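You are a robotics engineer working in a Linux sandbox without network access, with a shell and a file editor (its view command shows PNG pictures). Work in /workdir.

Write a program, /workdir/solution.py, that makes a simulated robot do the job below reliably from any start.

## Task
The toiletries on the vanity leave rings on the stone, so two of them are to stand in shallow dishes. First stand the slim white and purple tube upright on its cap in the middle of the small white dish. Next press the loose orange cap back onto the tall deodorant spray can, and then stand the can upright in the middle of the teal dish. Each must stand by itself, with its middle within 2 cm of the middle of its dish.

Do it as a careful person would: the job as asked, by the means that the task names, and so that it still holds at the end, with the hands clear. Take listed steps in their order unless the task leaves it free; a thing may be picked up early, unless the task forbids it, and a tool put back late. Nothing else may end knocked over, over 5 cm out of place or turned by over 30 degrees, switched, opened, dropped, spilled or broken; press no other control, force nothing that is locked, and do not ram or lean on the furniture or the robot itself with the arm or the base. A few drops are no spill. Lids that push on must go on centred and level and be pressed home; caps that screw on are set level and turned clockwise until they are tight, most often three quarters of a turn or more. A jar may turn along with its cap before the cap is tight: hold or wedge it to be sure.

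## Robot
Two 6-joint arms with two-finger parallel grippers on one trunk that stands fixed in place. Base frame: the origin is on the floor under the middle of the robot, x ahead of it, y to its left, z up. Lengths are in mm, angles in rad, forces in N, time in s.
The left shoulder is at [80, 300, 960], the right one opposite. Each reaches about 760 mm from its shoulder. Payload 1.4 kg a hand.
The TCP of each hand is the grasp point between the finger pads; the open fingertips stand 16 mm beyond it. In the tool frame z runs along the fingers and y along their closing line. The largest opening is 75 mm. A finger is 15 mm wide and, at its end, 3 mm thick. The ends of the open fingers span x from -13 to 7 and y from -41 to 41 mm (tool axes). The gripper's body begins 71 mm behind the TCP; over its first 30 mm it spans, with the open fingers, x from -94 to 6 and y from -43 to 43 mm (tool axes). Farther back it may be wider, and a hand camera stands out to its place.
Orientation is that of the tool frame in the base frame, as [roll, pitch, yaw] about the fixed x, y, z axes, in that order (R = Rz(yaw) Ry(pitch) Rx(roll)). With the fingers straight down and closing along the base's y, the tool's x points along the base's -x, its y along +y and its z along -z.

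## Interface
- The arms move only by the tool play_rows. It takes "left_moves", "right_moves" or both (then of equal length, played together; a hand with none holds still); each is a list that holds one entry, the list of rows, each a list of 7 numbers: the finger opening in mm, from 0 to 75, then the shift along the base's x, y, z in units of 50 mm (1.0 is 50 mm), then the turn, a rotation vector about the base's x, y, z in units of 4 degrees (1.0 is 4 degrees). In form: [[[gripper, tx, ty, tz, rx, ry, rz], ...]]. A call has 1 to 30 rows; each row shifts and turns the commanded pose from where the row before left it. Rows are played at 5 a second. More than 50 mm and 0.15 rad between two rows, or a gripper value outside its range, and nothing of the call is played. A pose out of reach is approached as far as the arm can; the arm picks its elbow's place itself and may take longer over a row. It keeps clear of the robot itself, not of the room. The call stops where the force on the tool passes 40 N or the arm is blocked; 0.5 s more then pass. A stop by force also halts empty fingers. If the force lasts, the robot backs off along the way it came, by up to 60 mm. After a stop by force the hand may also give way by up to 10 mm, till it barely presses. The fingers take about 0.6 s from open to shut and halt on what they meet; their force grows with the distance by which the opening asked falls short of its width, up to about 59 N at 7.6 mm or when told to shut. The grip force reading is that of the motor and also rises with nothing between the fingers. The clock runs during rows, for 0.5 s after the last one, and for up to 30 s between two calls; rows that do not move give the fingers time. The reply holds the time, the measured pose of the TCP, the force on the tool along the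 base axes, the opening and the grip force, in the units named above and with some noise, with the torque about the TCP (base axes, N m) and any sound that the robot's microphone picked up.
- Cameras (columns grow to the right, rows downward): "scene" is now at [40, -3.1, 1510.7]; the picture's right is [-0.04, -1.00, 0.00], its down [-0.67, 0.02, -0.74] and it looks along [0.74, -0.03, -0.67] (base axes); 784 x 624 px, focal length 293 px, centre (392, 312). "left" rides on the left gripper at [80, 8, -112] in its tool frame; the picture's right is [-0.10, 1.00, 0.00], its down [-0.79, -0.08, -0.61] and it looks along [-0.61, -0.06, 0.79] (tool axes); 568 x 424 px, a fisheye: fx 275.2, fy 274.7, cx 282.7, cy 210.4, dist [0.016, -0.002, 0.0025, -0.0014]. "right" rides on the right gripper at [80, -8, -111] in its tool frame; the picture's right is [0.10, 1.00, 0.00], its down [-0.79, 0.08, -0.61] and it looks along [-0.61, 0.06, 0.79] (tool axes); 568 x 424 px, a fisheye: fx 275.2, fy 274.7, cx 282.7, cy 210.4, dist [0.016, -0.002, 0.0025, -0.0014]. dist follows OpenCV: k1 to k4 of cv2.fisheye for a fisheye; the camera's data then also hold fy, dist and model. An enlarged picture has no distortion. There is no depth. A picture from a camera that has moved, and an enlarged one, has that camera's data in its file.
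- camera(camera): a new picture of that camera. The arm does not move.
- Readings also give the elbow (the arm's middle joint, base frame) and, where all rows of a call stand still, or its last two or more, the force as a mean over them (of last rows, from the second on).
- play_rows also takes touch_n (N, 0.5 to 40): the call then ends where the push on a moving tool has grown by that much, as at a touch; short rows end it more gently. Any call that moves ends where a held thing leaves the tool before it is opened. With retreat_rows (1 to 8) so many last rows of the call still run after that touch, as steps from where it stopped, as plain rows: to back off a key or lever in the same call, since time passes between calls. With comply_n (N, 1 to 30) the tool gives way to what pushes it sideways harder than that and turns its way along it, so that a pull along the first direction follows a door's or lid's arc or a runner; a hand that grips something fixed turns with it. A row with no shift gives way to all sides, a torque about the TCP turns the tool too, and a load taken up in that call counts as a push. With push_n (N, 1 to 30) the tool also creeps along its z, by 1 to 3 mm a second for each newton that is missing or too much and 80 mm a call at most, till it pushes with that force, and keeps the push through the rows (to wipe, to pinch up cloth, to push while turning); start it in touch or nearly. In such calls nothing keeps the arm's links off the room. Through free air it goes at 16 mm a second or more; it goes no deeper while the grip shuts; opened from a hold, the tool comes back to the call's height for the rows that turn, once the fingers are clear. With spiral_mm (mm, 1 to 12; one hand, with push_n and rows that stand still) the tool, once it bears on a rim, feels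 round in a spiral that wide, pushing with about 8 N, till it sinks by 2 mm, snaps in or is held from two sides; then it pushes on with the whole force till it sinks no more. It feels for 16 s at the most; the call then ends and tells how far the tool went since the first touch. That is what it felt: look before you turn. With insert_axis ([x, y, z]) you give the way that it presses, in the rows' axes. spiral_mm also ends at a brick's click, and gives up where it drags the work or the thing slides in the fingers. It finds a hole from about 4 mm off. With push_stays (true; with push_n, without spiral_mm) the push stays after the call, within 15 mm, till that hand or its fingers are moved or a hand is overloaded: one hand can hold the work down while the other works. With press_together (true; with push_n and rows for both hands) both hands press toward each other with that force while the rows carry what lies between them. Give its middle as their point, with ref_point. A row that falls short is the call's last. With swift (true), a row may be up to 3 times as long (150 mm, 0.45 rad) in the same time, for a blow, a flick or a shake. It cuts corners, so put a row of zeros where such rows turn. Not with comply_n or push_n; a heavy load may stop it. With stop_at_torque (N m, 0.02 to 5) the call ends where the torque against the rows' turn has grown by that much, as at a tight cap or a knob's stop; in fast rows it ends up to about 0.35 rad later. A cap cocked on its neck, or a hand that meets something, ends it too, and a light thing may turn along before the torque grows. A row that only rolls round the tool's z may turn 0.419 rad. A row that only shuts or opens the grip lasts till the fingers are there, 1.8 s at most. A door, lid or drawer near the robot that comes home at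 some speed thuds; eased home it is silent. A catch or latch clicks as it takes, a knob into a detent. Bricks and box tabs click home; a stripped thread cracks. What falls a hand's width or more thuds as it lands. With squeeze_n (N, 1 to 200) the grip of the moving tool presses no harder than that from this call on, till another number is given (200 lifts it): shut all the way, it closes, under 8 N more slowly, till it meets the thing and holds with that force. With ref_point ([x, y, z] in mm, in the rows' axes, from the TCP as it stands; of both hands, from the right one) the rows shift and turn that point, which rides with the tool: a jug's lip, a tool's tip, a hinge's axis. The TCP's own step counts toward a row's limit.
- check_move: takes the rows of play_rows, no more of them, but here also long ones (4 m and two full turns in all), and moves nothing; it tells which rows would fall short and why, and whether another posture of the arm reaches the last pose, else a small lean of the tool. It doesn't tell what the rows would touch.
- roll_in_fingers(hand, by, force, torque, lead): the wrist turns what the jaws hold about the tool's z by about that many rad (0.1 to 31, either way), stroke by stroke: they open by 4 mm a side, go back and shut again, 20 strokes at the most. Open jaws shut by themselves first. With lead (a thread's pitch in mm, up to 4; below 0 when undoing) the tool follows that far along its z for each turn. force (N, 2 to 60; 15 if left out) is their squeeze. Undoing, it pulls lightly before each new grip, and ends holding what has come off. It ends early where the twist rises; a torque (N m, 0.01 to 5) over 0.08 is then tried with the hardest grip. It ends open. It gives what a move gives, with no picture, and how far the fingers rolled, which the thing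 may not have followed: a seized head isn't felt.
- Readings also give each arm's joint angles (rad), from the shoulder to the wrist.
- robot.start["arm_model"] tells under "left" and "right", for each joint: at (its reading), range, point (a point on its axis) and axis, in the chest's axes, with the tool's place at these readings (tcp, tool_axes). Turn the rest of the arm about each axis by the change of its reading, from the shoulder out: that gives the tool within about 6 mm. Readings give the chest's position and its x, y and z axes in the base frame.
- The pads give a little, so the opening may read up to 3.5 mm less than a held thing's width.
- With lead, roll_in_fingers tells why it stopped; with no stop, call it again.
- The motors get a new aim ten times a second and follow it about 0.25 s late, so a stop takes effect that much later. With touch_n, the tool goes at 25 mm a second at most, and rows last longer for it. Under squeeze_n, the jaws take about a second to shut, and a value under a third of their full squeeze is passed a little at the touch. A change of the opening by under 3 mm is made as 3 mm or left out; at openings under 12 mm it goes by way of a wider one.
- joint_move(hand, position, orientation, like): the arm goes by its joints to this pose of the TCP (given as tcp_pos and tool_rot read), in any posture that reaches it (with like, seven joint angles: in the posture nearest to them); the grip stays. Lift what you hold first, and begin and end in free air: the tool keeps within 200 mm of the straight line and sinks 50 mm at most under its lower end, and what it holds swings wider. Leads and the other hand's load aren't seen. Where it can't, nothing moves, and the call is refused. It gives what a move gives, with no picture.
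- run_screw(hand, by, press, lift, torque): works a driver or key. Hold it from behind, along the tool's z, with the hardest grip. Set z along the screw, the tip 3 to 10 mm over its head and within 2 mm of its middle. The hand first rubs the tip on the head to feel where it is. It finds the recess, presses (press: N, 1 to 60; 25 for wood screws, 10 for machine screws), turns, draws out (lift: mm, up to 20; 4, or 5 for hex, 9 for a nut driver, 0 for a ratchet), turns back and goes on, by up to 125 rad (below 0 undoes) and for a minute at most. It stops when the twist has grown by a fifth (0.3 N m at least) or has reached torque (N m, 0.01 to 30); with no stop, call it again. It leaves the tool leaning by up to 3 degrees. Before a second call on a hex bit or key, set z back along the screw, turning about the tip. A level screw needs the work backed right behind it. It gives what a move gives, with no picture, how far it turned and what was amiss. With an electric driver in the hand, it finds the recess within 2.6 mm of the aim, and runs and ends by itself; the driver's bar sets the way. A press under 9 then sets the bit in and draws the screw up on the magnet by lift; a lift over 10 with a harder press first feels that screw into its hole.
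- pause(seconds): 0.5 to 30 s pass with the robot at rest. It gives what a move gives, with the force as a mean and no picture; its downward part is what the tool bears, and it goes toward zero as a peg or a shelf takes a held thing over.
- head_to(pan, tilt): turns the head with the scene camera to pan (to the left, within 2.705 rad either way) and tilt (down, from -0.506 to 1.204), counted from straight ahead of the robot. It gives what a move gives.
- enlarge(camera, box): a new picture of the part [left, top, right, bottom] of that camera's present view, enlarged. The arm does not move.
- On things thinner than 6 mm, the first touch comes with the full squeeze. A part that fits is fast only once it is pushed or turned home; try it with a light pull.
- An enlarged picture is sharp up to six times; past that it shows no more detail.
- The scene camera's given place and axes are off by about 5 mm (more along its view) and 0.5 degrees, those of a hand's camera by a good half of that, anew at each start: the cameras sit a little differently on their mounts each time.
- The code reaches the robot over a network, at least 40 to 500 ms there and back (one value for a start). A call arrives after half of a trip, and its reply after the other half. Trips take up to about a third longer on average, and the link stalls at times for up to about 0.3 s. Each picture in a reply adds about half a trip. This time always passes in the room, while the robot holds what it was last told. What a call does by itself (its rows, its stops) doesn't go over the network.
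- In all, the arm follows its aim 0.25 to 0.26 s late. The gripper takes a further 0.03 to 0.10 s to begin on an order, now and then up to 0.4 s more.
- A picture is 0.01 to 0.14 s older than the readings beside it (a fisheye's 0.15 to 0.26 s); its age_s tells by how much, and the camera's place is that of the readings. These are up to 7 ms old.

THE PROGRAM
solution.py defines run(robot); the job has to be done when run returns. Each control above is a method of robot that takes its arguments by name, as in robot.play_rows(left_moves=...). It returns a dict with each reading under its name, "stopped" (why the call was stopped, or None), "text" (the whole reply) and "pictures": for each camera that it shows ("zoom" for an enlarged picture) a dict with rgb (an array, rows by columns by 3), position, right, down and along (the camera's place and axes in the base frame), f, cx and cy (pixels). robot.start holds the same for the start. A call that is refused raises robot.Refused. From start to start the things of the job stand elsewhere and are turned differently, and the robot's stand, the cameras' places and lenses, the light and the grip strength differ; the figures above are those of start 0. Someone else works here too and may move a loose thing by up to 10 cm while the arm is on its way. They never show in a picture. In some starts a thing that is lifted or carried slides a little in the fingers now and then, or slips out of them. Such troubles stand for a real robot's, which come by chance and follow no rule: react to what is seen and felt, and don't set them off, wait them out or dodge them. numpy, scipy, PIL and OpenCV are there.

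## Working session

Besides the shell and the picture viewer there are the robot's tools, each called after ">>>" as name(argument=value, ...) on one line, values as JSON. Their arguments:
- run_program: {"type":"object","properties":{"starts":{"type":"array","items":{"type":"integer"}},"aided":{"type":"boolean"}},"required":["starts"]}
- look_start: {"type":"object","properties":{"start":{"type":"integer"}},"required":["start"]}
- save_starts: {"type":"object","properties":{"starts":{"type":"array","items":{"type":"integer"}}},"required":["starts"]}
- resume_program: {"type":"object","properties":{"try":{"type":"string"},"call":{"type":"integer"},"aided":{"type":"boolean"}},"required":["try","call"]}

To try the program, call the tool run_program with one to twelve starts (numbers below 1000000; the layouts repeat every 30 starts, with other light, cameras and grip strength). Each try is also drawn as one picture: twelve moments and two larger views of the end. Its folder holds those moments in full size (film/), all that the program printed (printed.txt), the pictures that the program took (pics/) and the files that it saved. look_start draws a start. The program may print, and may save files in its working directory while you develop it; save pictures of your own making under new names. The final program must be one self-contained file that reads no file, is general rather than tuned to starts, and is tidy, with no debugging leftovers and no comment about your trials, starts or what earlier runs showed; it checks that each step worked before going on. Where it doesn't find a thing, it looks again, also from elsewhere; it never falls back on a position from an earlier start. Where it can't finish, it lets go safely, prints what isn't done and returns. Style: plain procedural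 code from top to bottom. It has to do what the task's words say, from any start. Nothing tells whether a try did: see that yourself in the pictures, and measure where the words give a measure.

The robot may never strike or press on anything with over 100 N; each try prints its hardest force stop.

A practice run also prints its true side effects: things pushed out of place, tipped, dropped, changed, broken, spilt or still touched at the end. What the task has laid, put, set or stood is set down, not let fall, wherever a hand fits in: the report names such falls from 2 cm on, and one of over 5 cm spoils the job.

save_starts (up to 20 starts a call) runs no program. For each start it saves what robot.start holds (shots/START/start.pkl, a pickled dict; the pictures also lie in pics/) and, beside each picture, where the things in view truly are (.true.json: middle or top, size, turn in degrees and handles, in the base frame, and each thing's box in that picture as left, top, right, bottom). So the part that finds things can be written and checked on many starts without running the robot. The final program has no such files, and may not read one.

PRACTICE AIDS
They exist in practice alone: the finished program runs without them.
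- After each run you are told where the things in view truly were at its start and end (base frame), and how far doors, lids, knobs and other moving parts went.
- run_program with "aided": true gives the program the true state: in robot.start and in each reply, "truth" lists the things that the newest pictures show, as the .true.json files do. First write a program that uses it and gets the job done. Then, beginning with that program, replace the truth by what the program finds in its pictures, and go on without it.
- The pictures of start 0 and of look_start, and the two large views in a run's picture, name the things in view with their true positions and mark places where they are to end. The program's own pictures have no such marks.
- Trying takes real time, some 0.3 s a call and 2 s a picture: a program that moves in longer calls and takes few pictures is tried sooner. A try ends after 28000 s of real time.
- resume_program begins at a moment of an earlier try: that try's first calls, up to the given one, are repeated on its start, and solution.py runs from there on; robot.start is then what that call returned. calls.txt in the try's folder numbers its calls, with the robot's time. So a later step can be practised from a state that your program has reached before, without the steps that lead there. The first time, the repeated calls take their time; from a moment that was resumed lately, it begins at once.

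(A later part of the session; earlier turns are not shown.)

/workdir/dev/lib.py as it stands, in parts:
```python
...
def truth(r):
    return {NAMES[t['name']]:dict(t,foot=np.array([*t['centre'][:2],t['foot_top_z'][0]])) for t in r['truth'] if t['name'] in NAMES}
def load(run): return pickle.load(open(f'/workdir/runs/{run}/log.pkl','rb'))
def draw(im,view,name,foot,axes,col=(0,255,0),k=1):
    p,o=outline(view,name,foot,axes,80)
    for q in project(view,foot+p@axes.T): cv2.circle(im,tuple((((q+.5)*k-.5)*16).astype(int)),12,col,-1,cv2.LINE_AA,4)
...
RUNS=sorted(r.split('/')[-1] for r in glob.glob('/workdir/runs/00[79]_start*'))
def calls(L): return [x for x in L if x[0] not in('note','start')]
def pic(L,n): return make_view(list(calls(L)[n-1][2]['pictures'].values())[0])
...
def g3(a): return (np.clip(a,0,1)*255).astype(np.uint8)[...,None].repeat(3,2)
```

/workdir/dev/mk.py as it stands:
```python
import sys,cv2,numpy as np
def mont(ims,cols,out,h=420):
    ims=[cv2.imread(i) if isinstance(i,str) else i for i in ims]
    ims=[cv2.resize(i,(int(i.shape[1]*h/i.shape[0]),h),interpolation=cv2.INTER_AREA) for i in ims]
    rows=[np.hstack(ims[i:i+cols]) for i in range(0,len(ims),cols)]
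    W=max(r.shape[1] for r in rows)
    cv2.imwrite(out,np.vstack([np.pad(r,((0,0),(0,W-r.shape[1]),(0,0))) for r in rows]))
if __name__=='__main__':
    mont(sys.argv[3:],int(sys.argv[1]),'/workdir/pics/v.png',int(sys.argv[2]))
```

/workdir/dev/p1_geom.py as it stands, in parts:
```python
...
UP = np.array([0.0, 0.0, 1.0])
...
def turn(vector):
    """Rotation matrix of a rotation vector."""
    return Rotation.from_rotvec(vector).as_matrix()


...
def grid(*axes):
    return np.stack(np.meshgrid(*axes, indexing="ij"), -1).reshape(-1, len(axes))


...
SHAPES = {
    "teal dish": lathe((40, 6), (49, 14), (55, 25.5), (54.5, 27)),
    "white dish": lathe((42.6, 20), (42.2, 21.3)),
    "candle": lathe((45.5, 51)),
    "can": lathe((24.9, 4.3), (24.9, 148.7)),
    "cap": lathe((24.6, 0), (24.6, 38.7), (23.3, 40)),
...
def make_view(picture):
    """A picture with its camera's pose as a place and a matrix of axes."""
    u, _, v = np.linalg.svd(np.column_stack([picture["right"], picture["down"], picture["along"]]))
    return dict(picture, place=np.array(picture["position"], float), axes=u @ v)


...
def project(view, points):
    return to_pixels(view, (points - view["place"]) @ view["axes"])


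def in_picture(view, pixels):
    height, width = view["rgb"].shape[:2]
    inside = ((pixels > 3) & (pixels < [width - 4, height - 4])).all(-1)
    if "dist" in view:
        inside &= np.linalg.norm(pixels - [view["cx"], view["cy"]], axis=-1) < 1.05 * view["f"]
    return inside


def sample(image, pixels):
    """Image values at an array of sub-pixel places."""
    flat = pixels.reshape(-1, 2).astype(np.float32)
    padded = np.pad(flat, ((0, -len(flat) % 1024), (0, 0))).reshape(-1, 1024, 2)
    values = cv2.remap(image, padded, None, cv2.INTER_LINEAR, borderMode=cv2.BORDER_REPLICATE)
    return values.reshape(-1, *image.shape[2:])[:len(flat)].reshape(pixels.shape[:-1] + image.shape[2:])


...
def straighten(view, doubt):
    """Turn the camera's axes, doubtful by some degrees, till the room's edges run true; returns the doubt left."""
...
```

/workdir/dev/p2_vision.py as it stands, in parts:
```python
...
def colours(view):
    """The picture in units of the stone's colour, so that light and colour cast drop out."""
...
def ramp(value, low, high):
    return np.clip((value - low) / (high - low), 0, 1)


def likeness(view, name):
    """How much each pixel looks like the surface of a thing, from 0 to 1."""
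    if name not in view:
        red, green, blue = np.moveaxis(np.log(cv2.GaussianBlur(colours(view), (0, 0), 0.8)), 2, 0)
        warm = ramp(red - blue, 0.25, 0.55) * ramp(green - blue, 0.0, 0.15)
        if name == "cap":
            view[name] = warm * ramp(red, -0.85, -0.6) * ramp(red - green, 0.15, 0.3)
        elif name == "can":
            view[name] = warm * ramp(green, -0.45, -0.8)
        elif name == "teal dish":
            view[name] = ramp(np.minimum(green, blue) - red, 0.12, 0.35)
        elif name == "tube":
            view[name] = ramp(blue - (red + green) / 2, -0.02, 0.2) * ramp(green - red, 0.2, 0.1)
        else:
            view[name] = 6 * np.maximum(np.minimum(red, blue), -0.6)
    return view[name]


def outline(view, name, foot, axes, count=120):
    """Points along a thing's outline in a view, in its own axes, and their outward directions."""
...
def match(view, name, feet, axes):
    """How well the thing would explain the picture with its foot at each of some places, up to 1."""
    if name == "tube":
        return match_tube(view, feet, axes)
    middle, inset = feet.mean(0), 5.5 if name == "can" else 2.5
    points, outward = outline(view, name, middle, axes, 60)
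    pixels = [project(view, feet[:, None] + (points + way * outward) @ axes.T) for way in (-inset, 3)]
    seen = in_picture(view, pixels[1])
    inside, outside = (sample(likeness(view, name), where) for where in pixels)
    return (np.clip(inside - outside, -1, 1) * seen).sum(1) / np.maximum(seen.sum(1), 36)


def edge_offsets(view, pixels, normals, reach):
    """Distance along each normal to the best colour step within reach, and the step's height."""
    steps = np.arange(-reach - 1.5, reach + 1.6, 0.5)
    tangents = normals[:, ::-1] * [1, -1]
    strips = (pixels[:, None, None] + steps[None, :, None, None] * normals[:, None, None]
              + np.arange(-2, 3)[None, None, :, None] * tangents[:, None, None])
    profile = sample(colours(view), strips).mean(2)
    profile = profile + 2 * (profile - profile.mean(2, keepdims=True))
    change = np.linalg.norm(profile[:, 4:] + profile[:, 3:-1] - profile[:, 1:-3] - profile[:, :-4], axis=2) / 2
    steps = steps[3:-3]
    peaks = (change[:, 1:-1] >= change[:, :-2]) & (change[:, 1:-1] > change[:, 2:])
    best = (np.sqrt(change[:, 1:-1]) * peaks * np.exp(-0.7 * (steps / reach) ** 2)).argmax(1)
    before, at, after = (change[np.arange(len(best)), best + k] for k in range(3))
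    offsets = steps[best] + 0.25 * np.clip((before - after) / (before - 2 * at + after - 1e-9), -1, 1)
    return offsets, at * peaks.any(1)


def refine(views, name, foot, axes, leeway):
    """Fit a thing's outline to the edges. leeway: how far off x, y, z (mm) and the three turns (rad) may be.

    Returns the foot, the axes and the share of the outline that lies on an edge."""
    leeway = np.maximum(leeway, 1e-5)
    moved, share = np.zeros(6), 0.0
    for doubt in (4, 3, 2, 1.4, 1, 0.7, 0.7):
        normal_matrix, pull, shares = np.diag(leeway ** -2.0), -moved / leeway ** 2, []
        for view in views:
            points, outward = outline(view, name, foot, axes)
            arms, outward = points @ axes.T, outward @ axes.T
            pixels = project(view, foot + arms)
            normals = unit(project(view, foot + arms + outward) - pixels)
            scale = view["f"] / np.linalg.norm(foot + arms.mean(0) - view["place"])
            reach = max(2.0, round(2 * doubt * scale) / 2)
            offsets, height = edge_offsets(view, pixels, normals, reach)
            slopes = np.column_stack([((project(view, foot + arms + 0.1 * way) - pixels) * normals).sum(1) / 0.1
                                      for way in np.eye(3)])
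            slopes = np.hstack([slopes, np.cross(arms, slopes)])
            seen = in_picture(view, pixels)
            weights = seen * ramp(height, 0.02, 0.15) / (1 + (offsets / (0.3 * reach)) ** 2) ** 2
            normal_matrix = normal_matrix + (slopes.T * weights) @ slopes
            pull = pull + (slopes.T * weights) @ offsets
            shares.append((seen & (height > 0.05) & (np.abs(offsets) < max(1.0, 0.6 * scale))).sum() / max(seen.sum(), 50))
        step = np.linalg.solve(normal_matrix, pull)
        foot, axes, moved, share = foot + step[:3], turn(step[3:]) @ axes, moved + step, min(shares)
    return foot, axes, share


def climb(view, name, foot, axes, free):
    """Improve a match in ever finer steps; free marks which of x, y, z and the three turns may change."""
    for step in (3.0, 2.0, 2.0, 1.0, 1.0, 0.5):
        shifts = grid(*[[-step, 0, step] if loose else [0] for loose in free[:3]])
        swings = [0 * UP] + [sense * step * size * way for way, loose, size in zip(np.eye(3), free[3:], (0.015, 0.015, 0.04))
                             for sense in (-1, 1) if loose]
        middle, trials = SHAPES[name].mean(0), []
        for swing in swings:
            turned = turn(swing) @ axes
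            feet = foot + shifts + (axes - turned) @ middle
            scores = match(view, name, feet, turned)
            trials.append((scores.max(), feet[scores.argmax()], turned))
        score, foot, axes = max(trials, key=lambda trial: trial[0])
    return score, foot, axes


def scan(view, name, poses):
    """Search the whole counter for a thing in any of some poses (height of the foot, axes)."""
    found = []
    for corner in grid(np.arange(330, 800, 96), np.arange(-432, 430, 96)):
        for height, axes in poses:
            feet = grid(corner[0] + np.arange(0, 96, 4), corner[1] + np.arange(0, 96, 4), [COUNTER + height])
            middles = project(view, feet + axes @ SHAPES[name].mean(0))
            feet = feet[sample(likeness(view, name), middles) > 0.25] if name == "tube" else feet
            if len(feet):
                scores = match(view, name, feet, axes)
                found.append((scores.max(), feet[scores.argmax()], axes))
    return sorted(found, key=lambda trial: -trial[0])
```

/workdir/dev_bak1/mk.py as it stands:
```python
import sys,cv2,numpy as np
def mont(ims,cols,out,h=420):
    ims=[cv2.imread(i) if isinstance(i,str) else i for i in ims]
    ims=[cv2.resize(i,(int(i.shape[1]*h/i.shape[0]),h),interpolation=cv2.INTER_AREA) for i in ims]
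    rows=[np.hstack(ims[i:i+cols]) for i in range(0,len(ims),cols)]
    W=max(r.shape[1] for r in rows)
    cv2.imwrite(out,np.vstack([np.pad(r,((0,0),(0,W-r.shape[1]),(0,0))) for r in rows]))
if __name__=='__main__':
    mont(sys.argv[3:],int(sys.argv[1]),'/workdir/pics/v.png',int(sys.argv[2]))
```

View /workdir/pics/v.png

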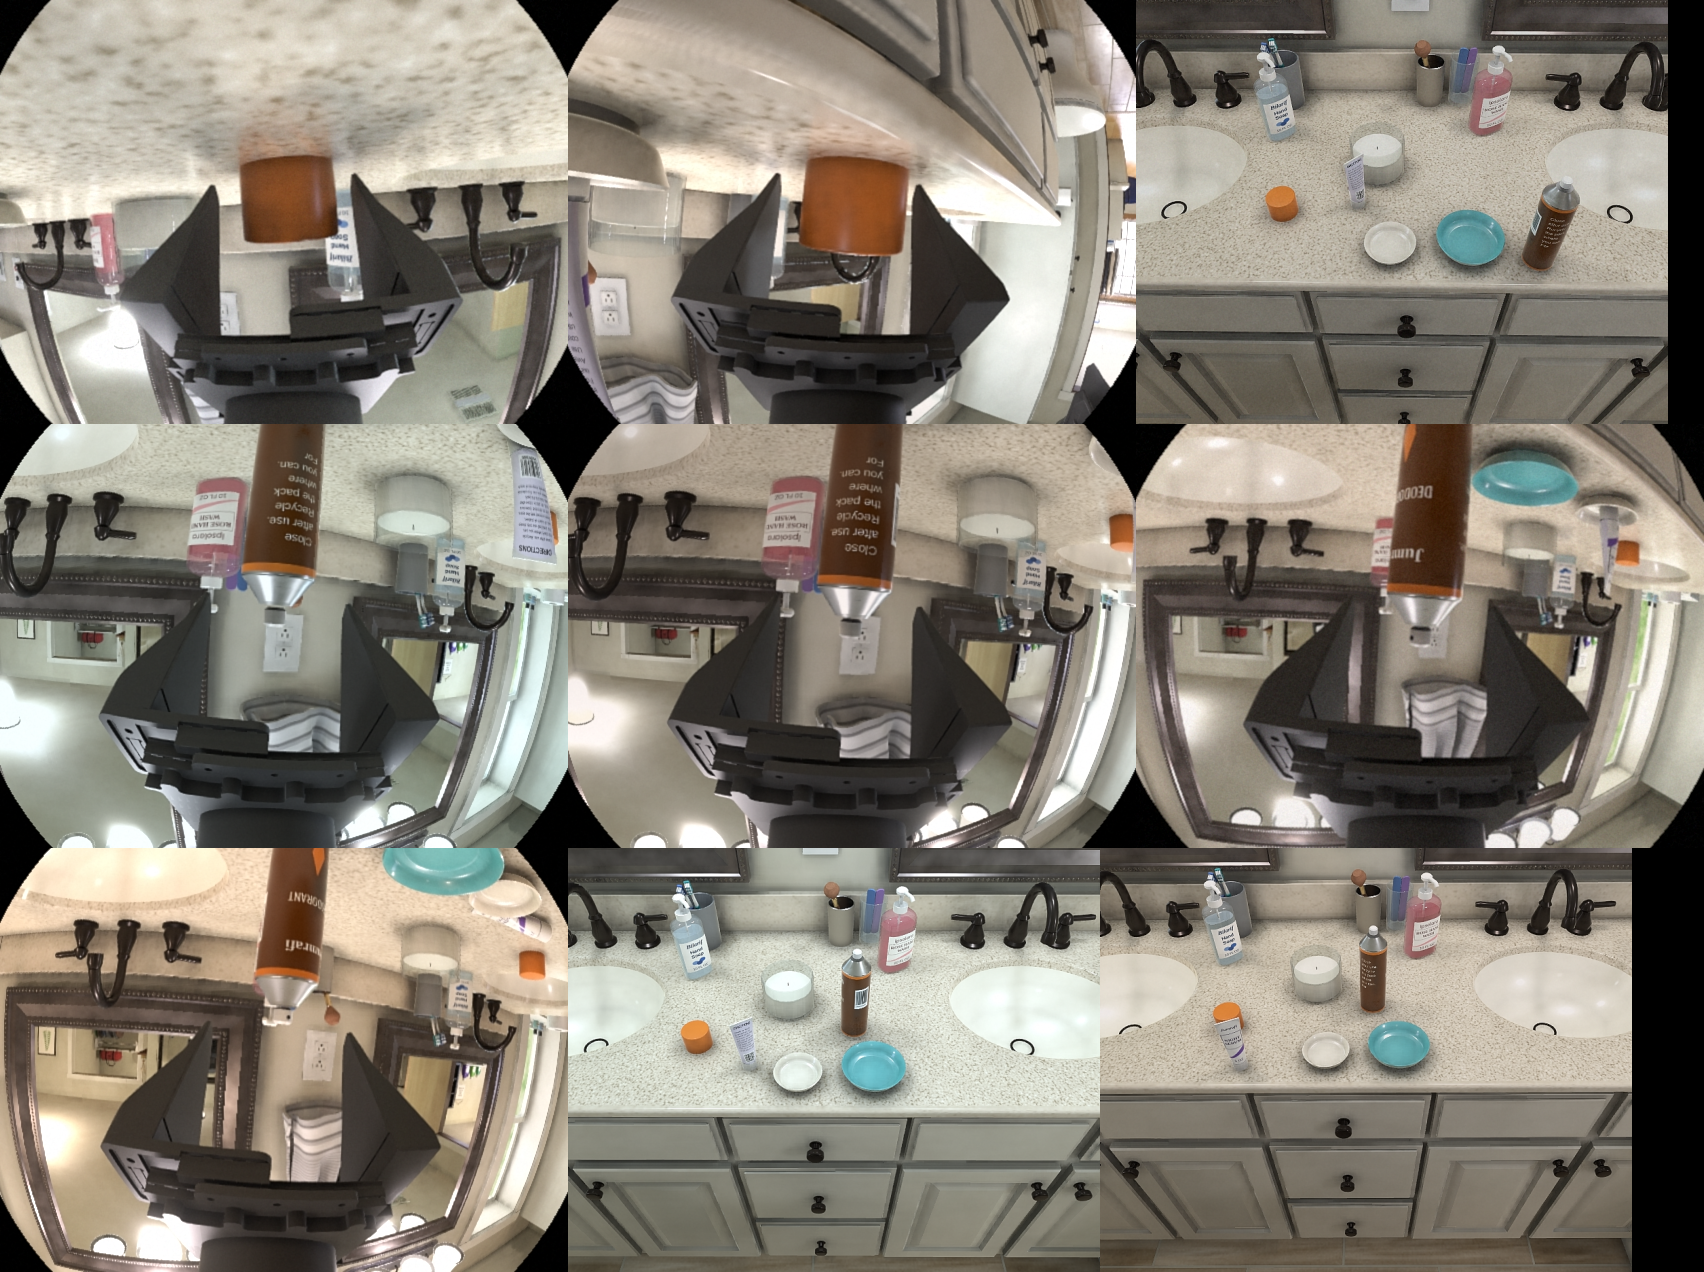

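```bash
cd /workdir/dev; cat > t18.py <<'E'
from lib import *
L=load('013_start5')
vs=[pic(L,45),pic(L,7)]
for run,n in (('009_start63',39),('009_start72',37)): vs.append(pic(load(run),n))
vs.append(pic(load('013_start0'),7))
L=load('012_start5'); c=[n for n,x in enumerate(calls(L),1) if x[0]=='camera' and x[1]['camera']=='right']; print(c)
vs.append(pic(L,c[-1]))
ims=[]
for v in vs:
    red, green, blue = np.moveaxis(np.log(cv2.GaussianBlur(colours(v), (0, 0), 0.8)), 2, 0)
    warm=ramp(red-blue,0.4,0.8)*ramp(green-blue,-0.05,0.1)
    near=cv2.dilate(ramp(red-blue,0.3,0.55)*ramp(green-blue,-0.05,0.1),np.ones((5,5)))
    can=np.maximum(warm,near*ramp(green,-0.5,-1.1))
    can=cv2.morphologyEx(can,cv2.MORPH_CLOSE,np.ones((7,7)))
    h,w=red.shape
    sl=(slice(0,300),slice(130,430)) if 'dist' in v else (slice(h//7,h*5//7),slice(w//6,w*5//6))
    ims+=[v['rgb'][:,:,::-1][sl],g3(warm)[sl],g3(can)[sl]]
mont(ims,6,'../pics/v.png',280)
E
python t18.py
```

```text
[1, 4]
```

View /workdir/pics/v.png

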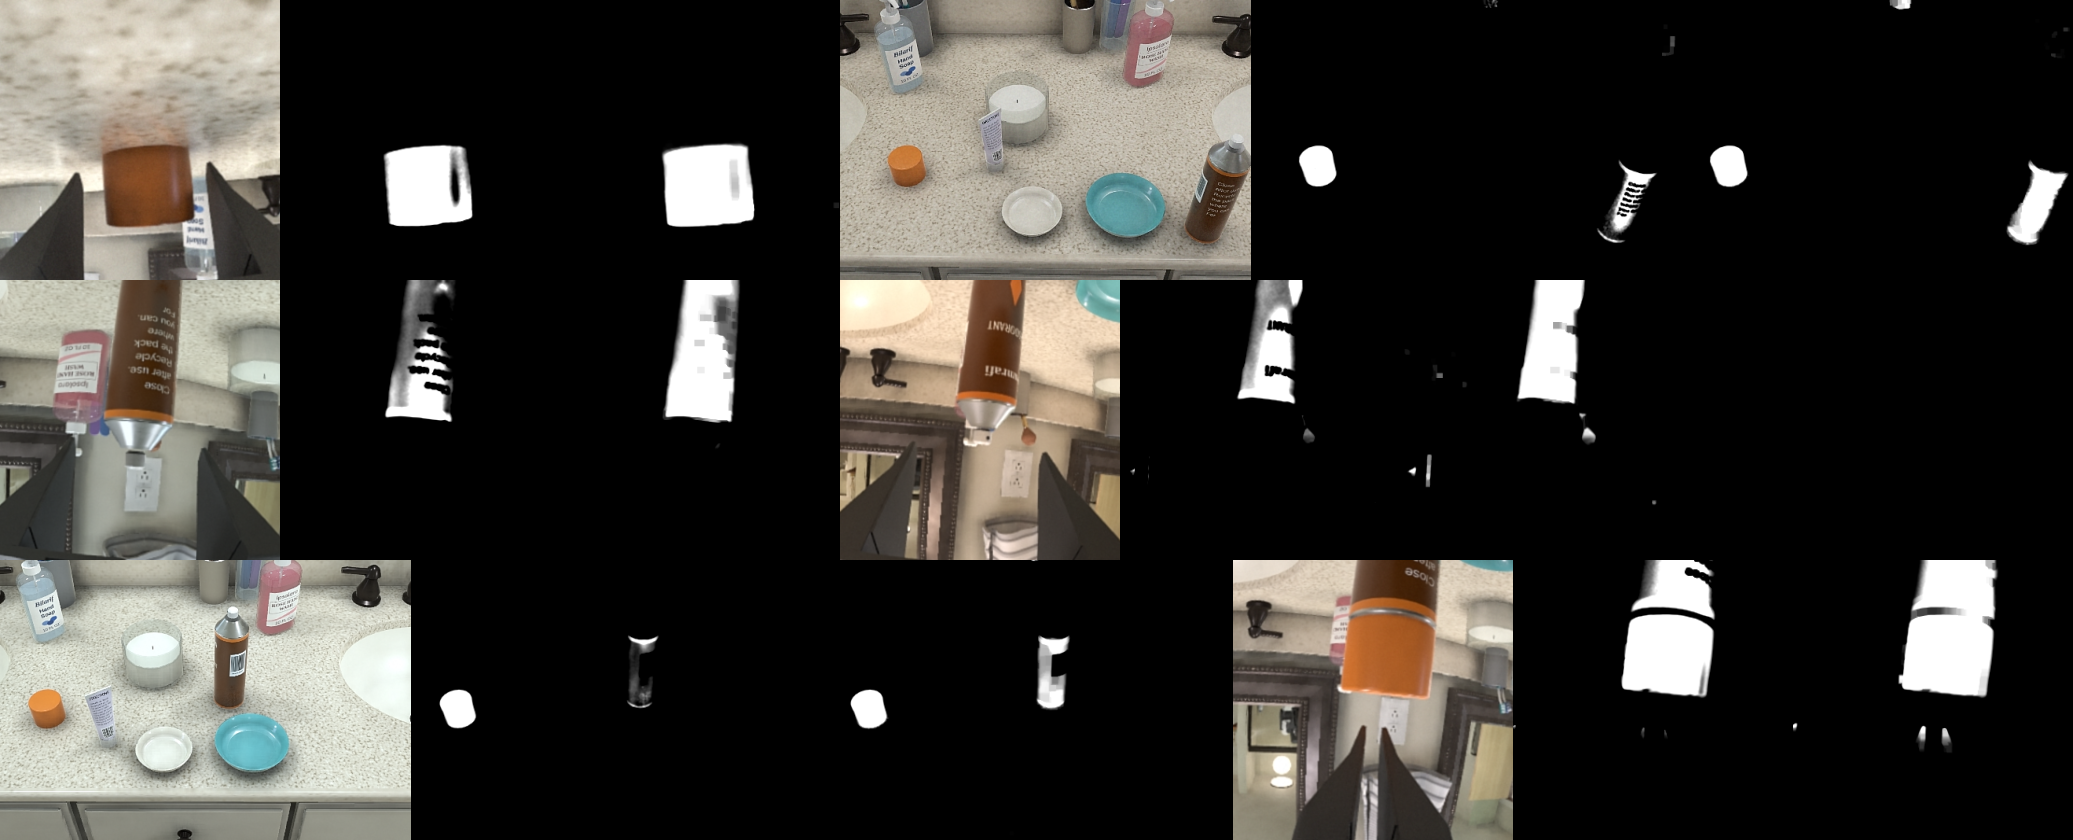

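```bash
cd /workdir/dev; cat > t19.py <<'E'
from lib import *
ims=[]
for run in ('013_start5','013_start0','013_start11'):
    L=load(run); c=[n for n,x in enumerate(calls(L),1) if x[0]=='enlarge']; 
    for n in c[:2]:
        v=pic(L,n); T=truth(calls(L)[n-1][2]); c=project(v,T['white dish']['foot']+[60,0,20]).astype(int)
        ims.append(cv2.resize(v['rgb'][c[1]-130:c[1]+110,c[0]-100:c[0]+100,::-1],None,fx=2,fy=2,interpolation=cv2.INTER_CUBIC))
mont(ims,3,'../pics/v.png',480)
E
python t19.py
```

```text
(no output)
```

View /workdir/pics/v.png

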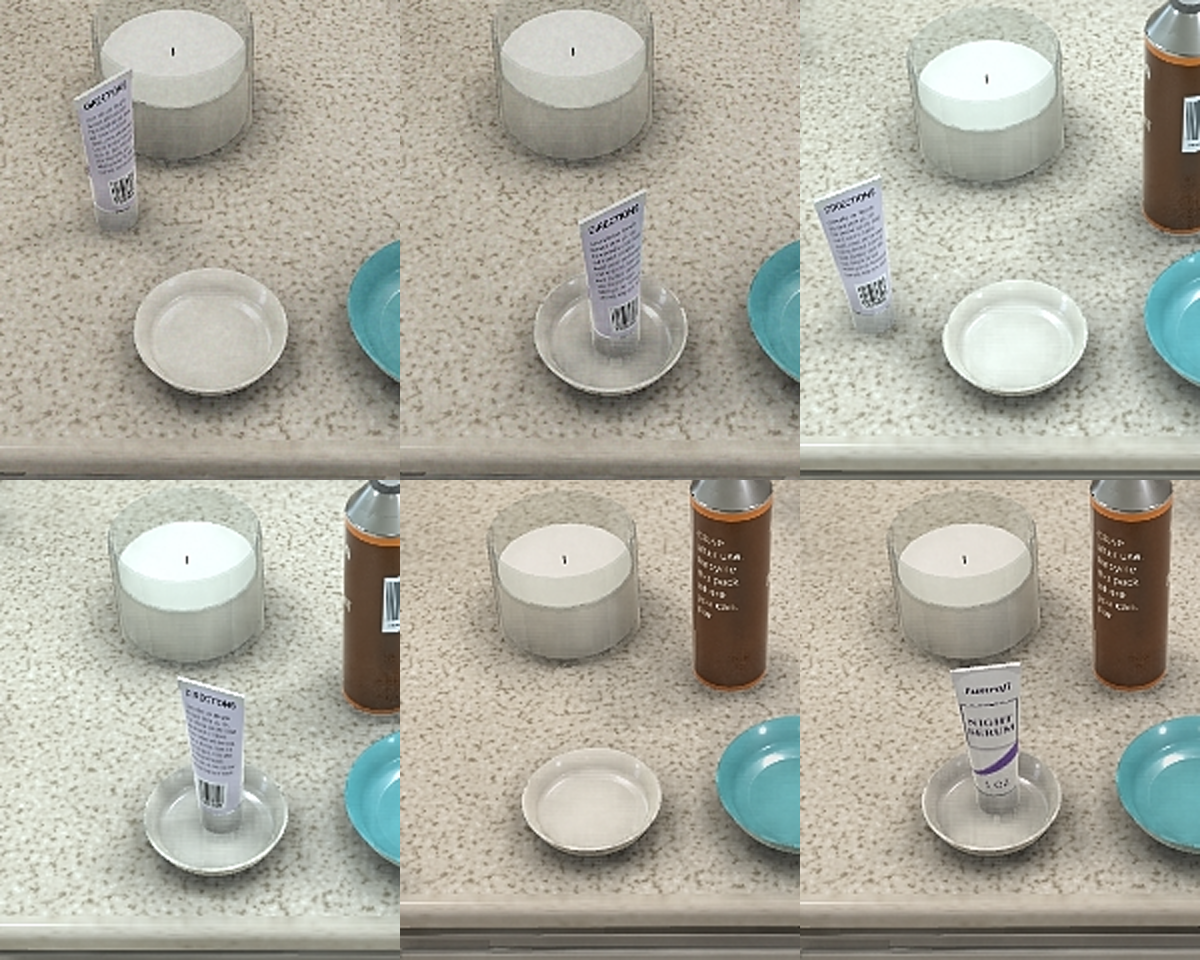

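```bash
cd /workdir/dev; python - <<'E'
s=open('p2_vision.py').read()
a=s.index('        warm = ramp(red - blue, 0.25'); b=s.index('        elif name == "teal dish"')
s=s[:a]+'''        not_pink = ramp(green - blue, -0.05, 0.1)
        orange = ramp(red - blue, 0.4, 0.8) * not_pink
        if name == "cap":
            view[name] = orange if "dist" in view else orange * ramp(red, -0.85, -0.6)
        elif name == "can":
            brown = cv2.dilate(ramp(red - blue, 0.25, 0.45) * not_pink, np.ones((5, 5))) * ramp(green, -0.5, -1.1)
            view[name] = cv2.morphologyEx(np.maximum(orange, brown), cv2.MORPH_CLOSE, np.ones((7, 7)))
'''+s[b:]
a=s.index('    middle, inset = feet.mean(0)'); b=s.index('def edge_offsets')
s=s[:a]+'''    points, outward = outline(view, name, feet.mean(0), axes, 48)
    ways = np.array([-0.8, -2.5, -5.0, 1.2, 2.5, 5.0])[:, None, None]
    pixels = project(view, feet[:, None, None] + (points + ways * outward) @ axes.T)
    seen, values = in_picture(view, pixels[:, -1]), sample(likeness(view, name), pixels)
    steps = np.clip(values[:, :3] - values[:, 3:], -1, 1).mean(1)
    return (steps * seen).sum(1) / np.maximum(seen.sum(1), 29)


'''+s[b:]
a=s.index('def climb('); b=s.index('def scan(')
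s=s[:a]+'''def climb(view, name, foot, axes, shifts, spins=()):
    """Improve a match in ever finer steps along some shifts (mm) and spins (rad) of the thing."""
    middle = SHAPES[name].mean(0)
    for step in (3.0, 2.0, 2.0, 1.0, 1.0, 1.0, 0.5, 0.5, 0.25):
        moves, trials = grid(*[[0, -step, step]] * len(shifts)) @ np.array(shifts), []
        for spin in [0 * UP] + [sense * step * spin for spin in spins for sense in (-1, 1)]:
            turned = turn(spin) @ axes
            feet = foot + moves + (axes - turned) @ middle
            scores = match(view, name, feet, turned)
            trials.append((scores.max(), feet[scores.argmax()], turned))
        score, foot, axes = max(trials, key=lambda trial: trial[0])
    return score, foot, axes


'''+s[b:]
open('p2_vision.py','w').write(s)
E
cat > t20.py <<'E'
from lib import *
LEVEL=np.eye(3)[:2]
E={}
for run in RUNS+['013_start5','013_start0','013_start11']:
    L=load(run); C=calls(L); ns=[n for n,x in enumerate(C,1) if x[0]=='enlarge' and C[n-2][0]=='camera']
    for n in ns[:2]:
        sc=make_view(C[n-2][2]['pictures']['scene']); A0=sc['axes']; straighten(sc,0.7)
        v=pic(L,n); v['axes']=sc['axes']@A0.T@v['axes']; T=truth(C[n-1][2]); out={}; txt=''
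        for name in ('teal dish','white dish','candle','can','cap'):
            if name not in T or T[name]['tilt']>3: continue
            z=T[name]['foot'][2]-895
            f=[climb(v,name,foot,A,LEVEL) for s,foot,A in scan(v,name,[(z,np.eye(3))])[:5]]
            f.sort(key=lambda t:-t[0]); s,foot,A=f[0]
            other=max([t[0] for t in f if np.linalg.norm(t[1]-foot)>25],default=0)
            f2,_,sh=refine([v],name,foot,A,np.array([5,5,0,0,0,0.]))
            out[name]=(foot-T[name]['foot'],f2-T[name]['foot']); txt+=f' {name[:5]} {s:.2f}/{other:.2f}'
        m=np.mean([o for o in out.values()],0)
        for name in out: E.setdefault(name,[]).append(np.array(out[name])-m)
        print(run,n,txt,np.abs(np.array(list(out.values()))-m).max().round(1))
for name,e in E.items(): e=np.array(e); print(name,e.mean(0)[:,:2].ravel(),e.std(0)[:,:2].ravel())
E
time python t20.py
```

```text
007_start1 5  teal  0.92/0.08 white 0.92/0.46 can 0.49/0.33 cap 0.92/0.16 2.6
007_start1 23  teal  0.92/0.08 white 0.64/0.40 candl 0.47/0.43 can 0.50/0.30 cap 0.16/0.13 368.7
007_start2 5  teal  0.92/0.08 white 0.94/0.50 can 0.51/0.33 cap 0.92/0.17 2.1
007_start2 23  teal  0.92/0.08 white 0.68/0.41 candl 0.47/0.42 can 0.52/0.24 cap 0.16/0.15 336.2
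007_start9 5  teal  0.88/0.08 white 0.83/0.49 can 0.54/0.33 cap 0.91/0.13 1.8
007_start9 26  teal  0.89/0.08 white 0.73/0.40 candl 0.44/0.42 can 0.54/0.30 cap 0.12/0.12 251.5
009_start63 5  teal  0.88/0.09 white 0.84/0.49 can 0.49/0.32 cap 0.91/0.09 3.0
009_start63 23  teal  0.87/0.09 white 0.90/0.45 candl 0.44/0.41 can 0.50/0.24 cap 0.09/0.07 319.8
009_start64 5  teal  0.87/0.09 white 0.88/0.47 can 0.43/0.31 cap 0.82/0.09 2.1
009_start64 26  teal  0.87/0.08 white 0.72/0.38 candl 0.40/0.38 can 0.46/0.22 cap 0.09/0.07 357.6
009_start65 5  teal  0.82/0.08 white 0.82/0.40 can 0.44/0.32 cap 0.85/0.17 1.1
009_start65 26  teal  0.82/0.08 white 0.66/0.37 candl 0.50/0.39 can 0.44/0.16 cap 0.16/0.08 390.6
009_start66 5  teal  0.91/0.06 white 0.89/0.45 can 0.47/0.31 cap 0.86/0.16 1.0
009_start66 23  teal  0.91/0.07 white 0.72/0.52 candl 0.49/0.45 can 0.47/0.30 cap 0.16/0.08 327.6
009_start67 5  teal  0.86/0.05 white 0.89/0.47 can 0.43/0.31 cap 0.83/0.16 2.2
009_start67 26  teal  0.86/0.05 white 0.66/0.37 candl 0.46/0.40 can 0.44/0.21 cap 0.16/0.09 403.1
009_start68 5  teal  0.84/0.06 white 0.87/0.49 can 0.40/0.30 cap 0.81/0.17 1.9
009_start68 26  teal  0.84/0.06 white 0.65/0.43 candl 0.41/0.38 can 0.41/0.18 cap 0.17/0.08 276.8
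009_start70 5  teal  0.85/0.05 white 0.78/0.52 can 0.46/0.30 cap 0.80/0.18 1.6
009_start70 25  teal  0.84/0.06 white 0.62/0.36 candl 0.38/0.36 can 0.45/0.20 cap 0.16/0.08 379.2
009_start71 5  teal  0.86/0.07 white 0.82/0.50 can 0.53/0.16 cap 0.56/0.13 1.4
009_start71 23  teal  0.86/0.06 white 0.53/0.43 candl 0.41/0.38 can 0.53/0.13 cap 0.10/0.08 180.9
009_start72 5  teal  0.89/0.04 white 0.82/0.49 can 0.49/0.31 cap 0.67/0.16 3.4
009_start72 23  teal  0.86/0.03 white 0.75/0.43 candl 0.48/0.41 can 0.48/0.28 cap 0.17/0.12 380.7
009_start73 5  teal  0.88/0.08 white 0.88/0.55 can 0.49/0.32 cap 0.90/0.18 2.5
009_start73 26  teal  0.88/0.08 white 0.64/0.36 candl 0.41/0.40 can 0.50/0.22 cap 0.17/0.09 393.4
009_start74 5  teal  0.87/0.08 white 0.83/0.46 can 0.48/0.28 cap 0.78/0.19 2.1
009_start74 23  teal  0.87/0.08 white 0.72/0.39 candl 0.43/0.40 can 0.49/0.28 cap 0.20/0.12 279.4
009_start75 5  teal  0.88/0.03 white 0.85/0.50 can 0.45/0.23 cap 0.50/0.15 1.0
009_start75 23  teal  0.88/0.03 white 0.69/0.36 candl 0.41/0.40 can 0.45/0.24 cap 0.09/0.08 334.6
013_start5 7  teal  0.88/0.06 white 0.92/0.47 can 0.45/0.34 cap 0.94/0.15 4.7
013_start5 38  teal  0.88/0.08 white 0.54/0.46 can 0.44/0.34 cap 0.93/0.15 4.7
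013_start0 7  teal  0.88/0.05 white 0.86/0.51 can 0.43/0.29 cap 0.81/0.18 1.2
013_start0 35  teal  0.88/0.05 white 0.51/0.46 can 0.44/0.30 cap 0.82/0.17 165.9
013_start11 7  teal  0.87/0.06 white 0.82/0.50 can 0.52/0.16 cap 0.56/0.10 1.7
013_start11 36  teal  0.88/0.06 white 0.50/0.39 can 0.52/0.31 cap 0.86/0.16 169.9
teal dish [-13.   30.2 -13.3  30.4] [30.7 43.2 30.8 43.2]
white dish [-0.3 33.  -0.3 33.2] [49.9 42.  49.8 42.1]
can [-11.5  30.4 -11.5  29.8] [30.8 43.5 30.9 43.2]
cap [  42.1 -133.6   42.4 -133.5] [ 73.1 169.2  73.6 169.2]
candle [-41.5  96.  -41.5  96.1] [140.5  53.6 140.6  53.6]
real	0m45.795s
user	0m46.763s
sys	0m2.182s
```

```bash
cd /workdir/dev; cat > t21.py <<'E'
from lib import *
ims=[]
for run,n in (('013_start5',7),('013_start0',7),('009_start68',5),('009_start70',5)):
    L=load(run); C=calls(L); sc=make_view(C[n-2][2]['pictures']['scene']); A0=sc['axes']; straighten(sc,0.7)
    v=pic(L,n); v['axes']=sc['axes']@A0.T@v['axes']
    s,foot,A=max([climb(v,'can',foot,A,np.eye(3)[:2]) for s,foot,A in scan(v,'can',[(0,np.eye(3))])[:3]],key=lambda t:t[0])
    c=project(v,foot+[0,0,90]).astype(int); print(s,v['rgb'].shape,v['f'])
    for im in (v['rgb'][:,:,::-1],g3(likeness(v,'can'))):
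        im=cv2.resize(im,None,fx=4,fy=4,interpolation=cv2.INTER_CUBIC); draw(im,v,'can',foot,A,k=4)
        ims.append(im[c[1]*4-320:c[1]*4+320,c[0]*4-130:c[0]*4+130])
mont(ims,8,'../pics/v.png',600)
E
python t21.py
```

```text
0.4500383536020915 (624, 784, 3) 656.5
0.4338899453481038 (624, 784, 3) 657.2
0.4012879530588786 (624, 784, 3) 656.1
0.45545001824696857 (624, 784, 3) 655.5
```

View /workdir/pics/v.png

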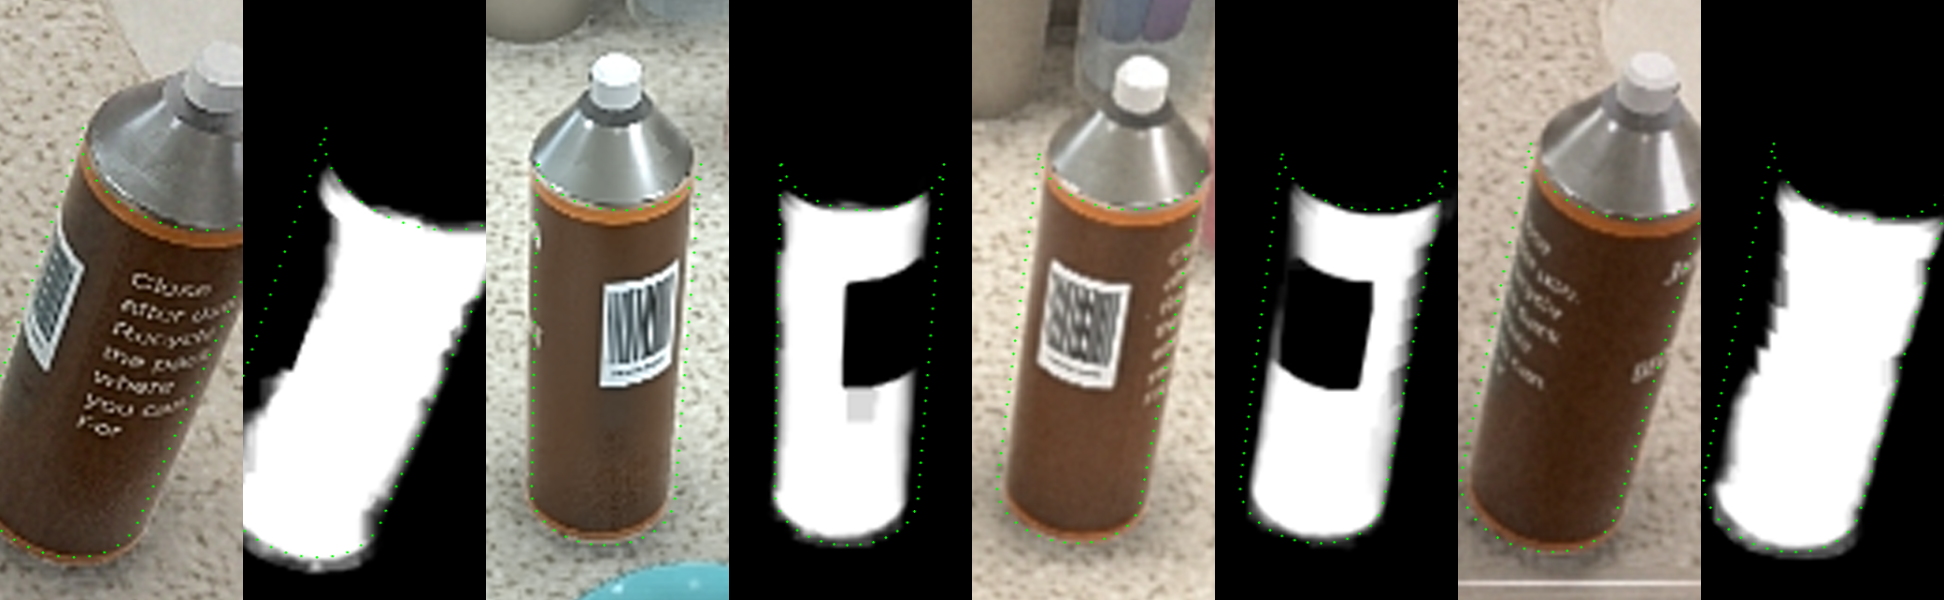

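```bash
cd /workdir/dev; python - <<'E'
s=open('p2_vision.py').read()
s=s.replace('np.ones((5, 5))) * ramp(green, -0.5, -1.1)','np.ones((11, 11))) * ramp(green, -0.35, -0.75)')
s=s.replace('for doubt in (4, 3, 2, 1.4, 1, 0.7, 0.7):','for doubt in (2, 1.4, 1, 0.7, 0.7):')
open('p2_vision.py','w').write(s)
E
sed -i 's/for n in ns\[:2\]:/for n in ns[:2 if run>"013" else 1]:/; s/if name not in T or T\[name\]\[.tilt.\]>3: continue/if name not in T or T[name]["tilt"]>3 or (name=="white dish" and n>30): continue/' t20.py; python t20.py | cut -c1-120
```

```text
007_start1 5  teal  0.92/0.08 white 0.92/0.46 can 0.64/0.42 cap 0.92/0.16 2.6
007_start2 5  teal  0.92/0.08 white 0.94/0.50 can 0.63/0.31 cap 0.92/0.17 2.1
007_start9 5  teal  0.88/0.08 white 0.83/0.49 can 0.64/0.33 cap 0.91/0.13 1.6
009_start63 5  teal  0.88/0.09 white 0.84/0.49 can 0.62/0.31 cap 0.91/0.09 3.0
009_start64 5  teal  0.87/0.09 white 0.88/0.47 can 0.58/0.30 cap 0.82/0.09 2.1
009_start65 5  teal  0.82/0.08 white 0.82/0.40 can 0.49/0.32 cap 0.85/0.17 0.9
009_start66 5  teal  0.91/0.06 white 0.89/0.45 can 0.60/0.47 cap 0.86/0.16 1.3
009_start67 5  teal  0.86/0.05 white 0.89/0.47 can 0.49/0.30 cap 0.83/0.16 2.8
009_start68 5  teal  0.84/0.06 white 0.87/0.49 can 0.55/0.30 cap 0.81/0.17 2.7
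009_start70 5  teal  0.85/0.05 white 0.78/0.52 can 0.53/0.29 cap 0.80/0.18 4.8
009_start71 5  teal  0.86/0.07 white 0.82/0.50 can 0.65/0.16 cap 0.56/0.13 1.4
009_start72 5  teal  0.89/0.04 white 0.82/0.49 can 0.59/0.45 cap 0.67/0.16 3.6
009_start73 5  teal  0.88/0.08 white 0.88/0.55 can 0.57/0.31 cap 0.90/0.18 1.8
009_start74 5  teal  0.87/0.08 white 0.83/0.46 can 0.56/0.27 cap 0.78/0.19 1.6
009_start75 5  teal  0.88/0.03 white 0.85/0.50 can 0.58/0.34 cap 0.50/0.15 1.1
013_start5 7  teal  0.88/0.06 white 0.92/0.47 can 0.47/0.33 cap 0.94/0.15 4.8
013_start5 38  teal  0.88/0.08 can 0.47/0.33 cap 0.93/0.15 5.1
013_start0 7  teal  0.88/0.05 white 0.86/0.51 can 0.53/0.29 cap 0.81/0.18 1.4
013_start0 35  teal  0.88/0.05 can 0.54/0.29 cap 0.82/0.17 1.8
013_start11 7  teal  0.87/0.06 white 0.82/0.50 can 0.65/0.16 cap 0.56/0.10 1.7
013_start11 36  teal  0.88/0.06 can 0.65/0.31 cap 0.86/0.16 1.1
teal dish [-0.3 -0.6 -0.6 -0.6] [0.5 0.6 0.6 0.6]
white dish [-0.4  0.  -0.4  0.2] [0.4 0.4 0.5 0.4]
can [-0.3 -0.6  0.3 -1. ] [1.3 1.6 1.5 1.6]
cap [1.  1.2 0.7 1.3] [0.8 1.7 0.6 1.7]
```

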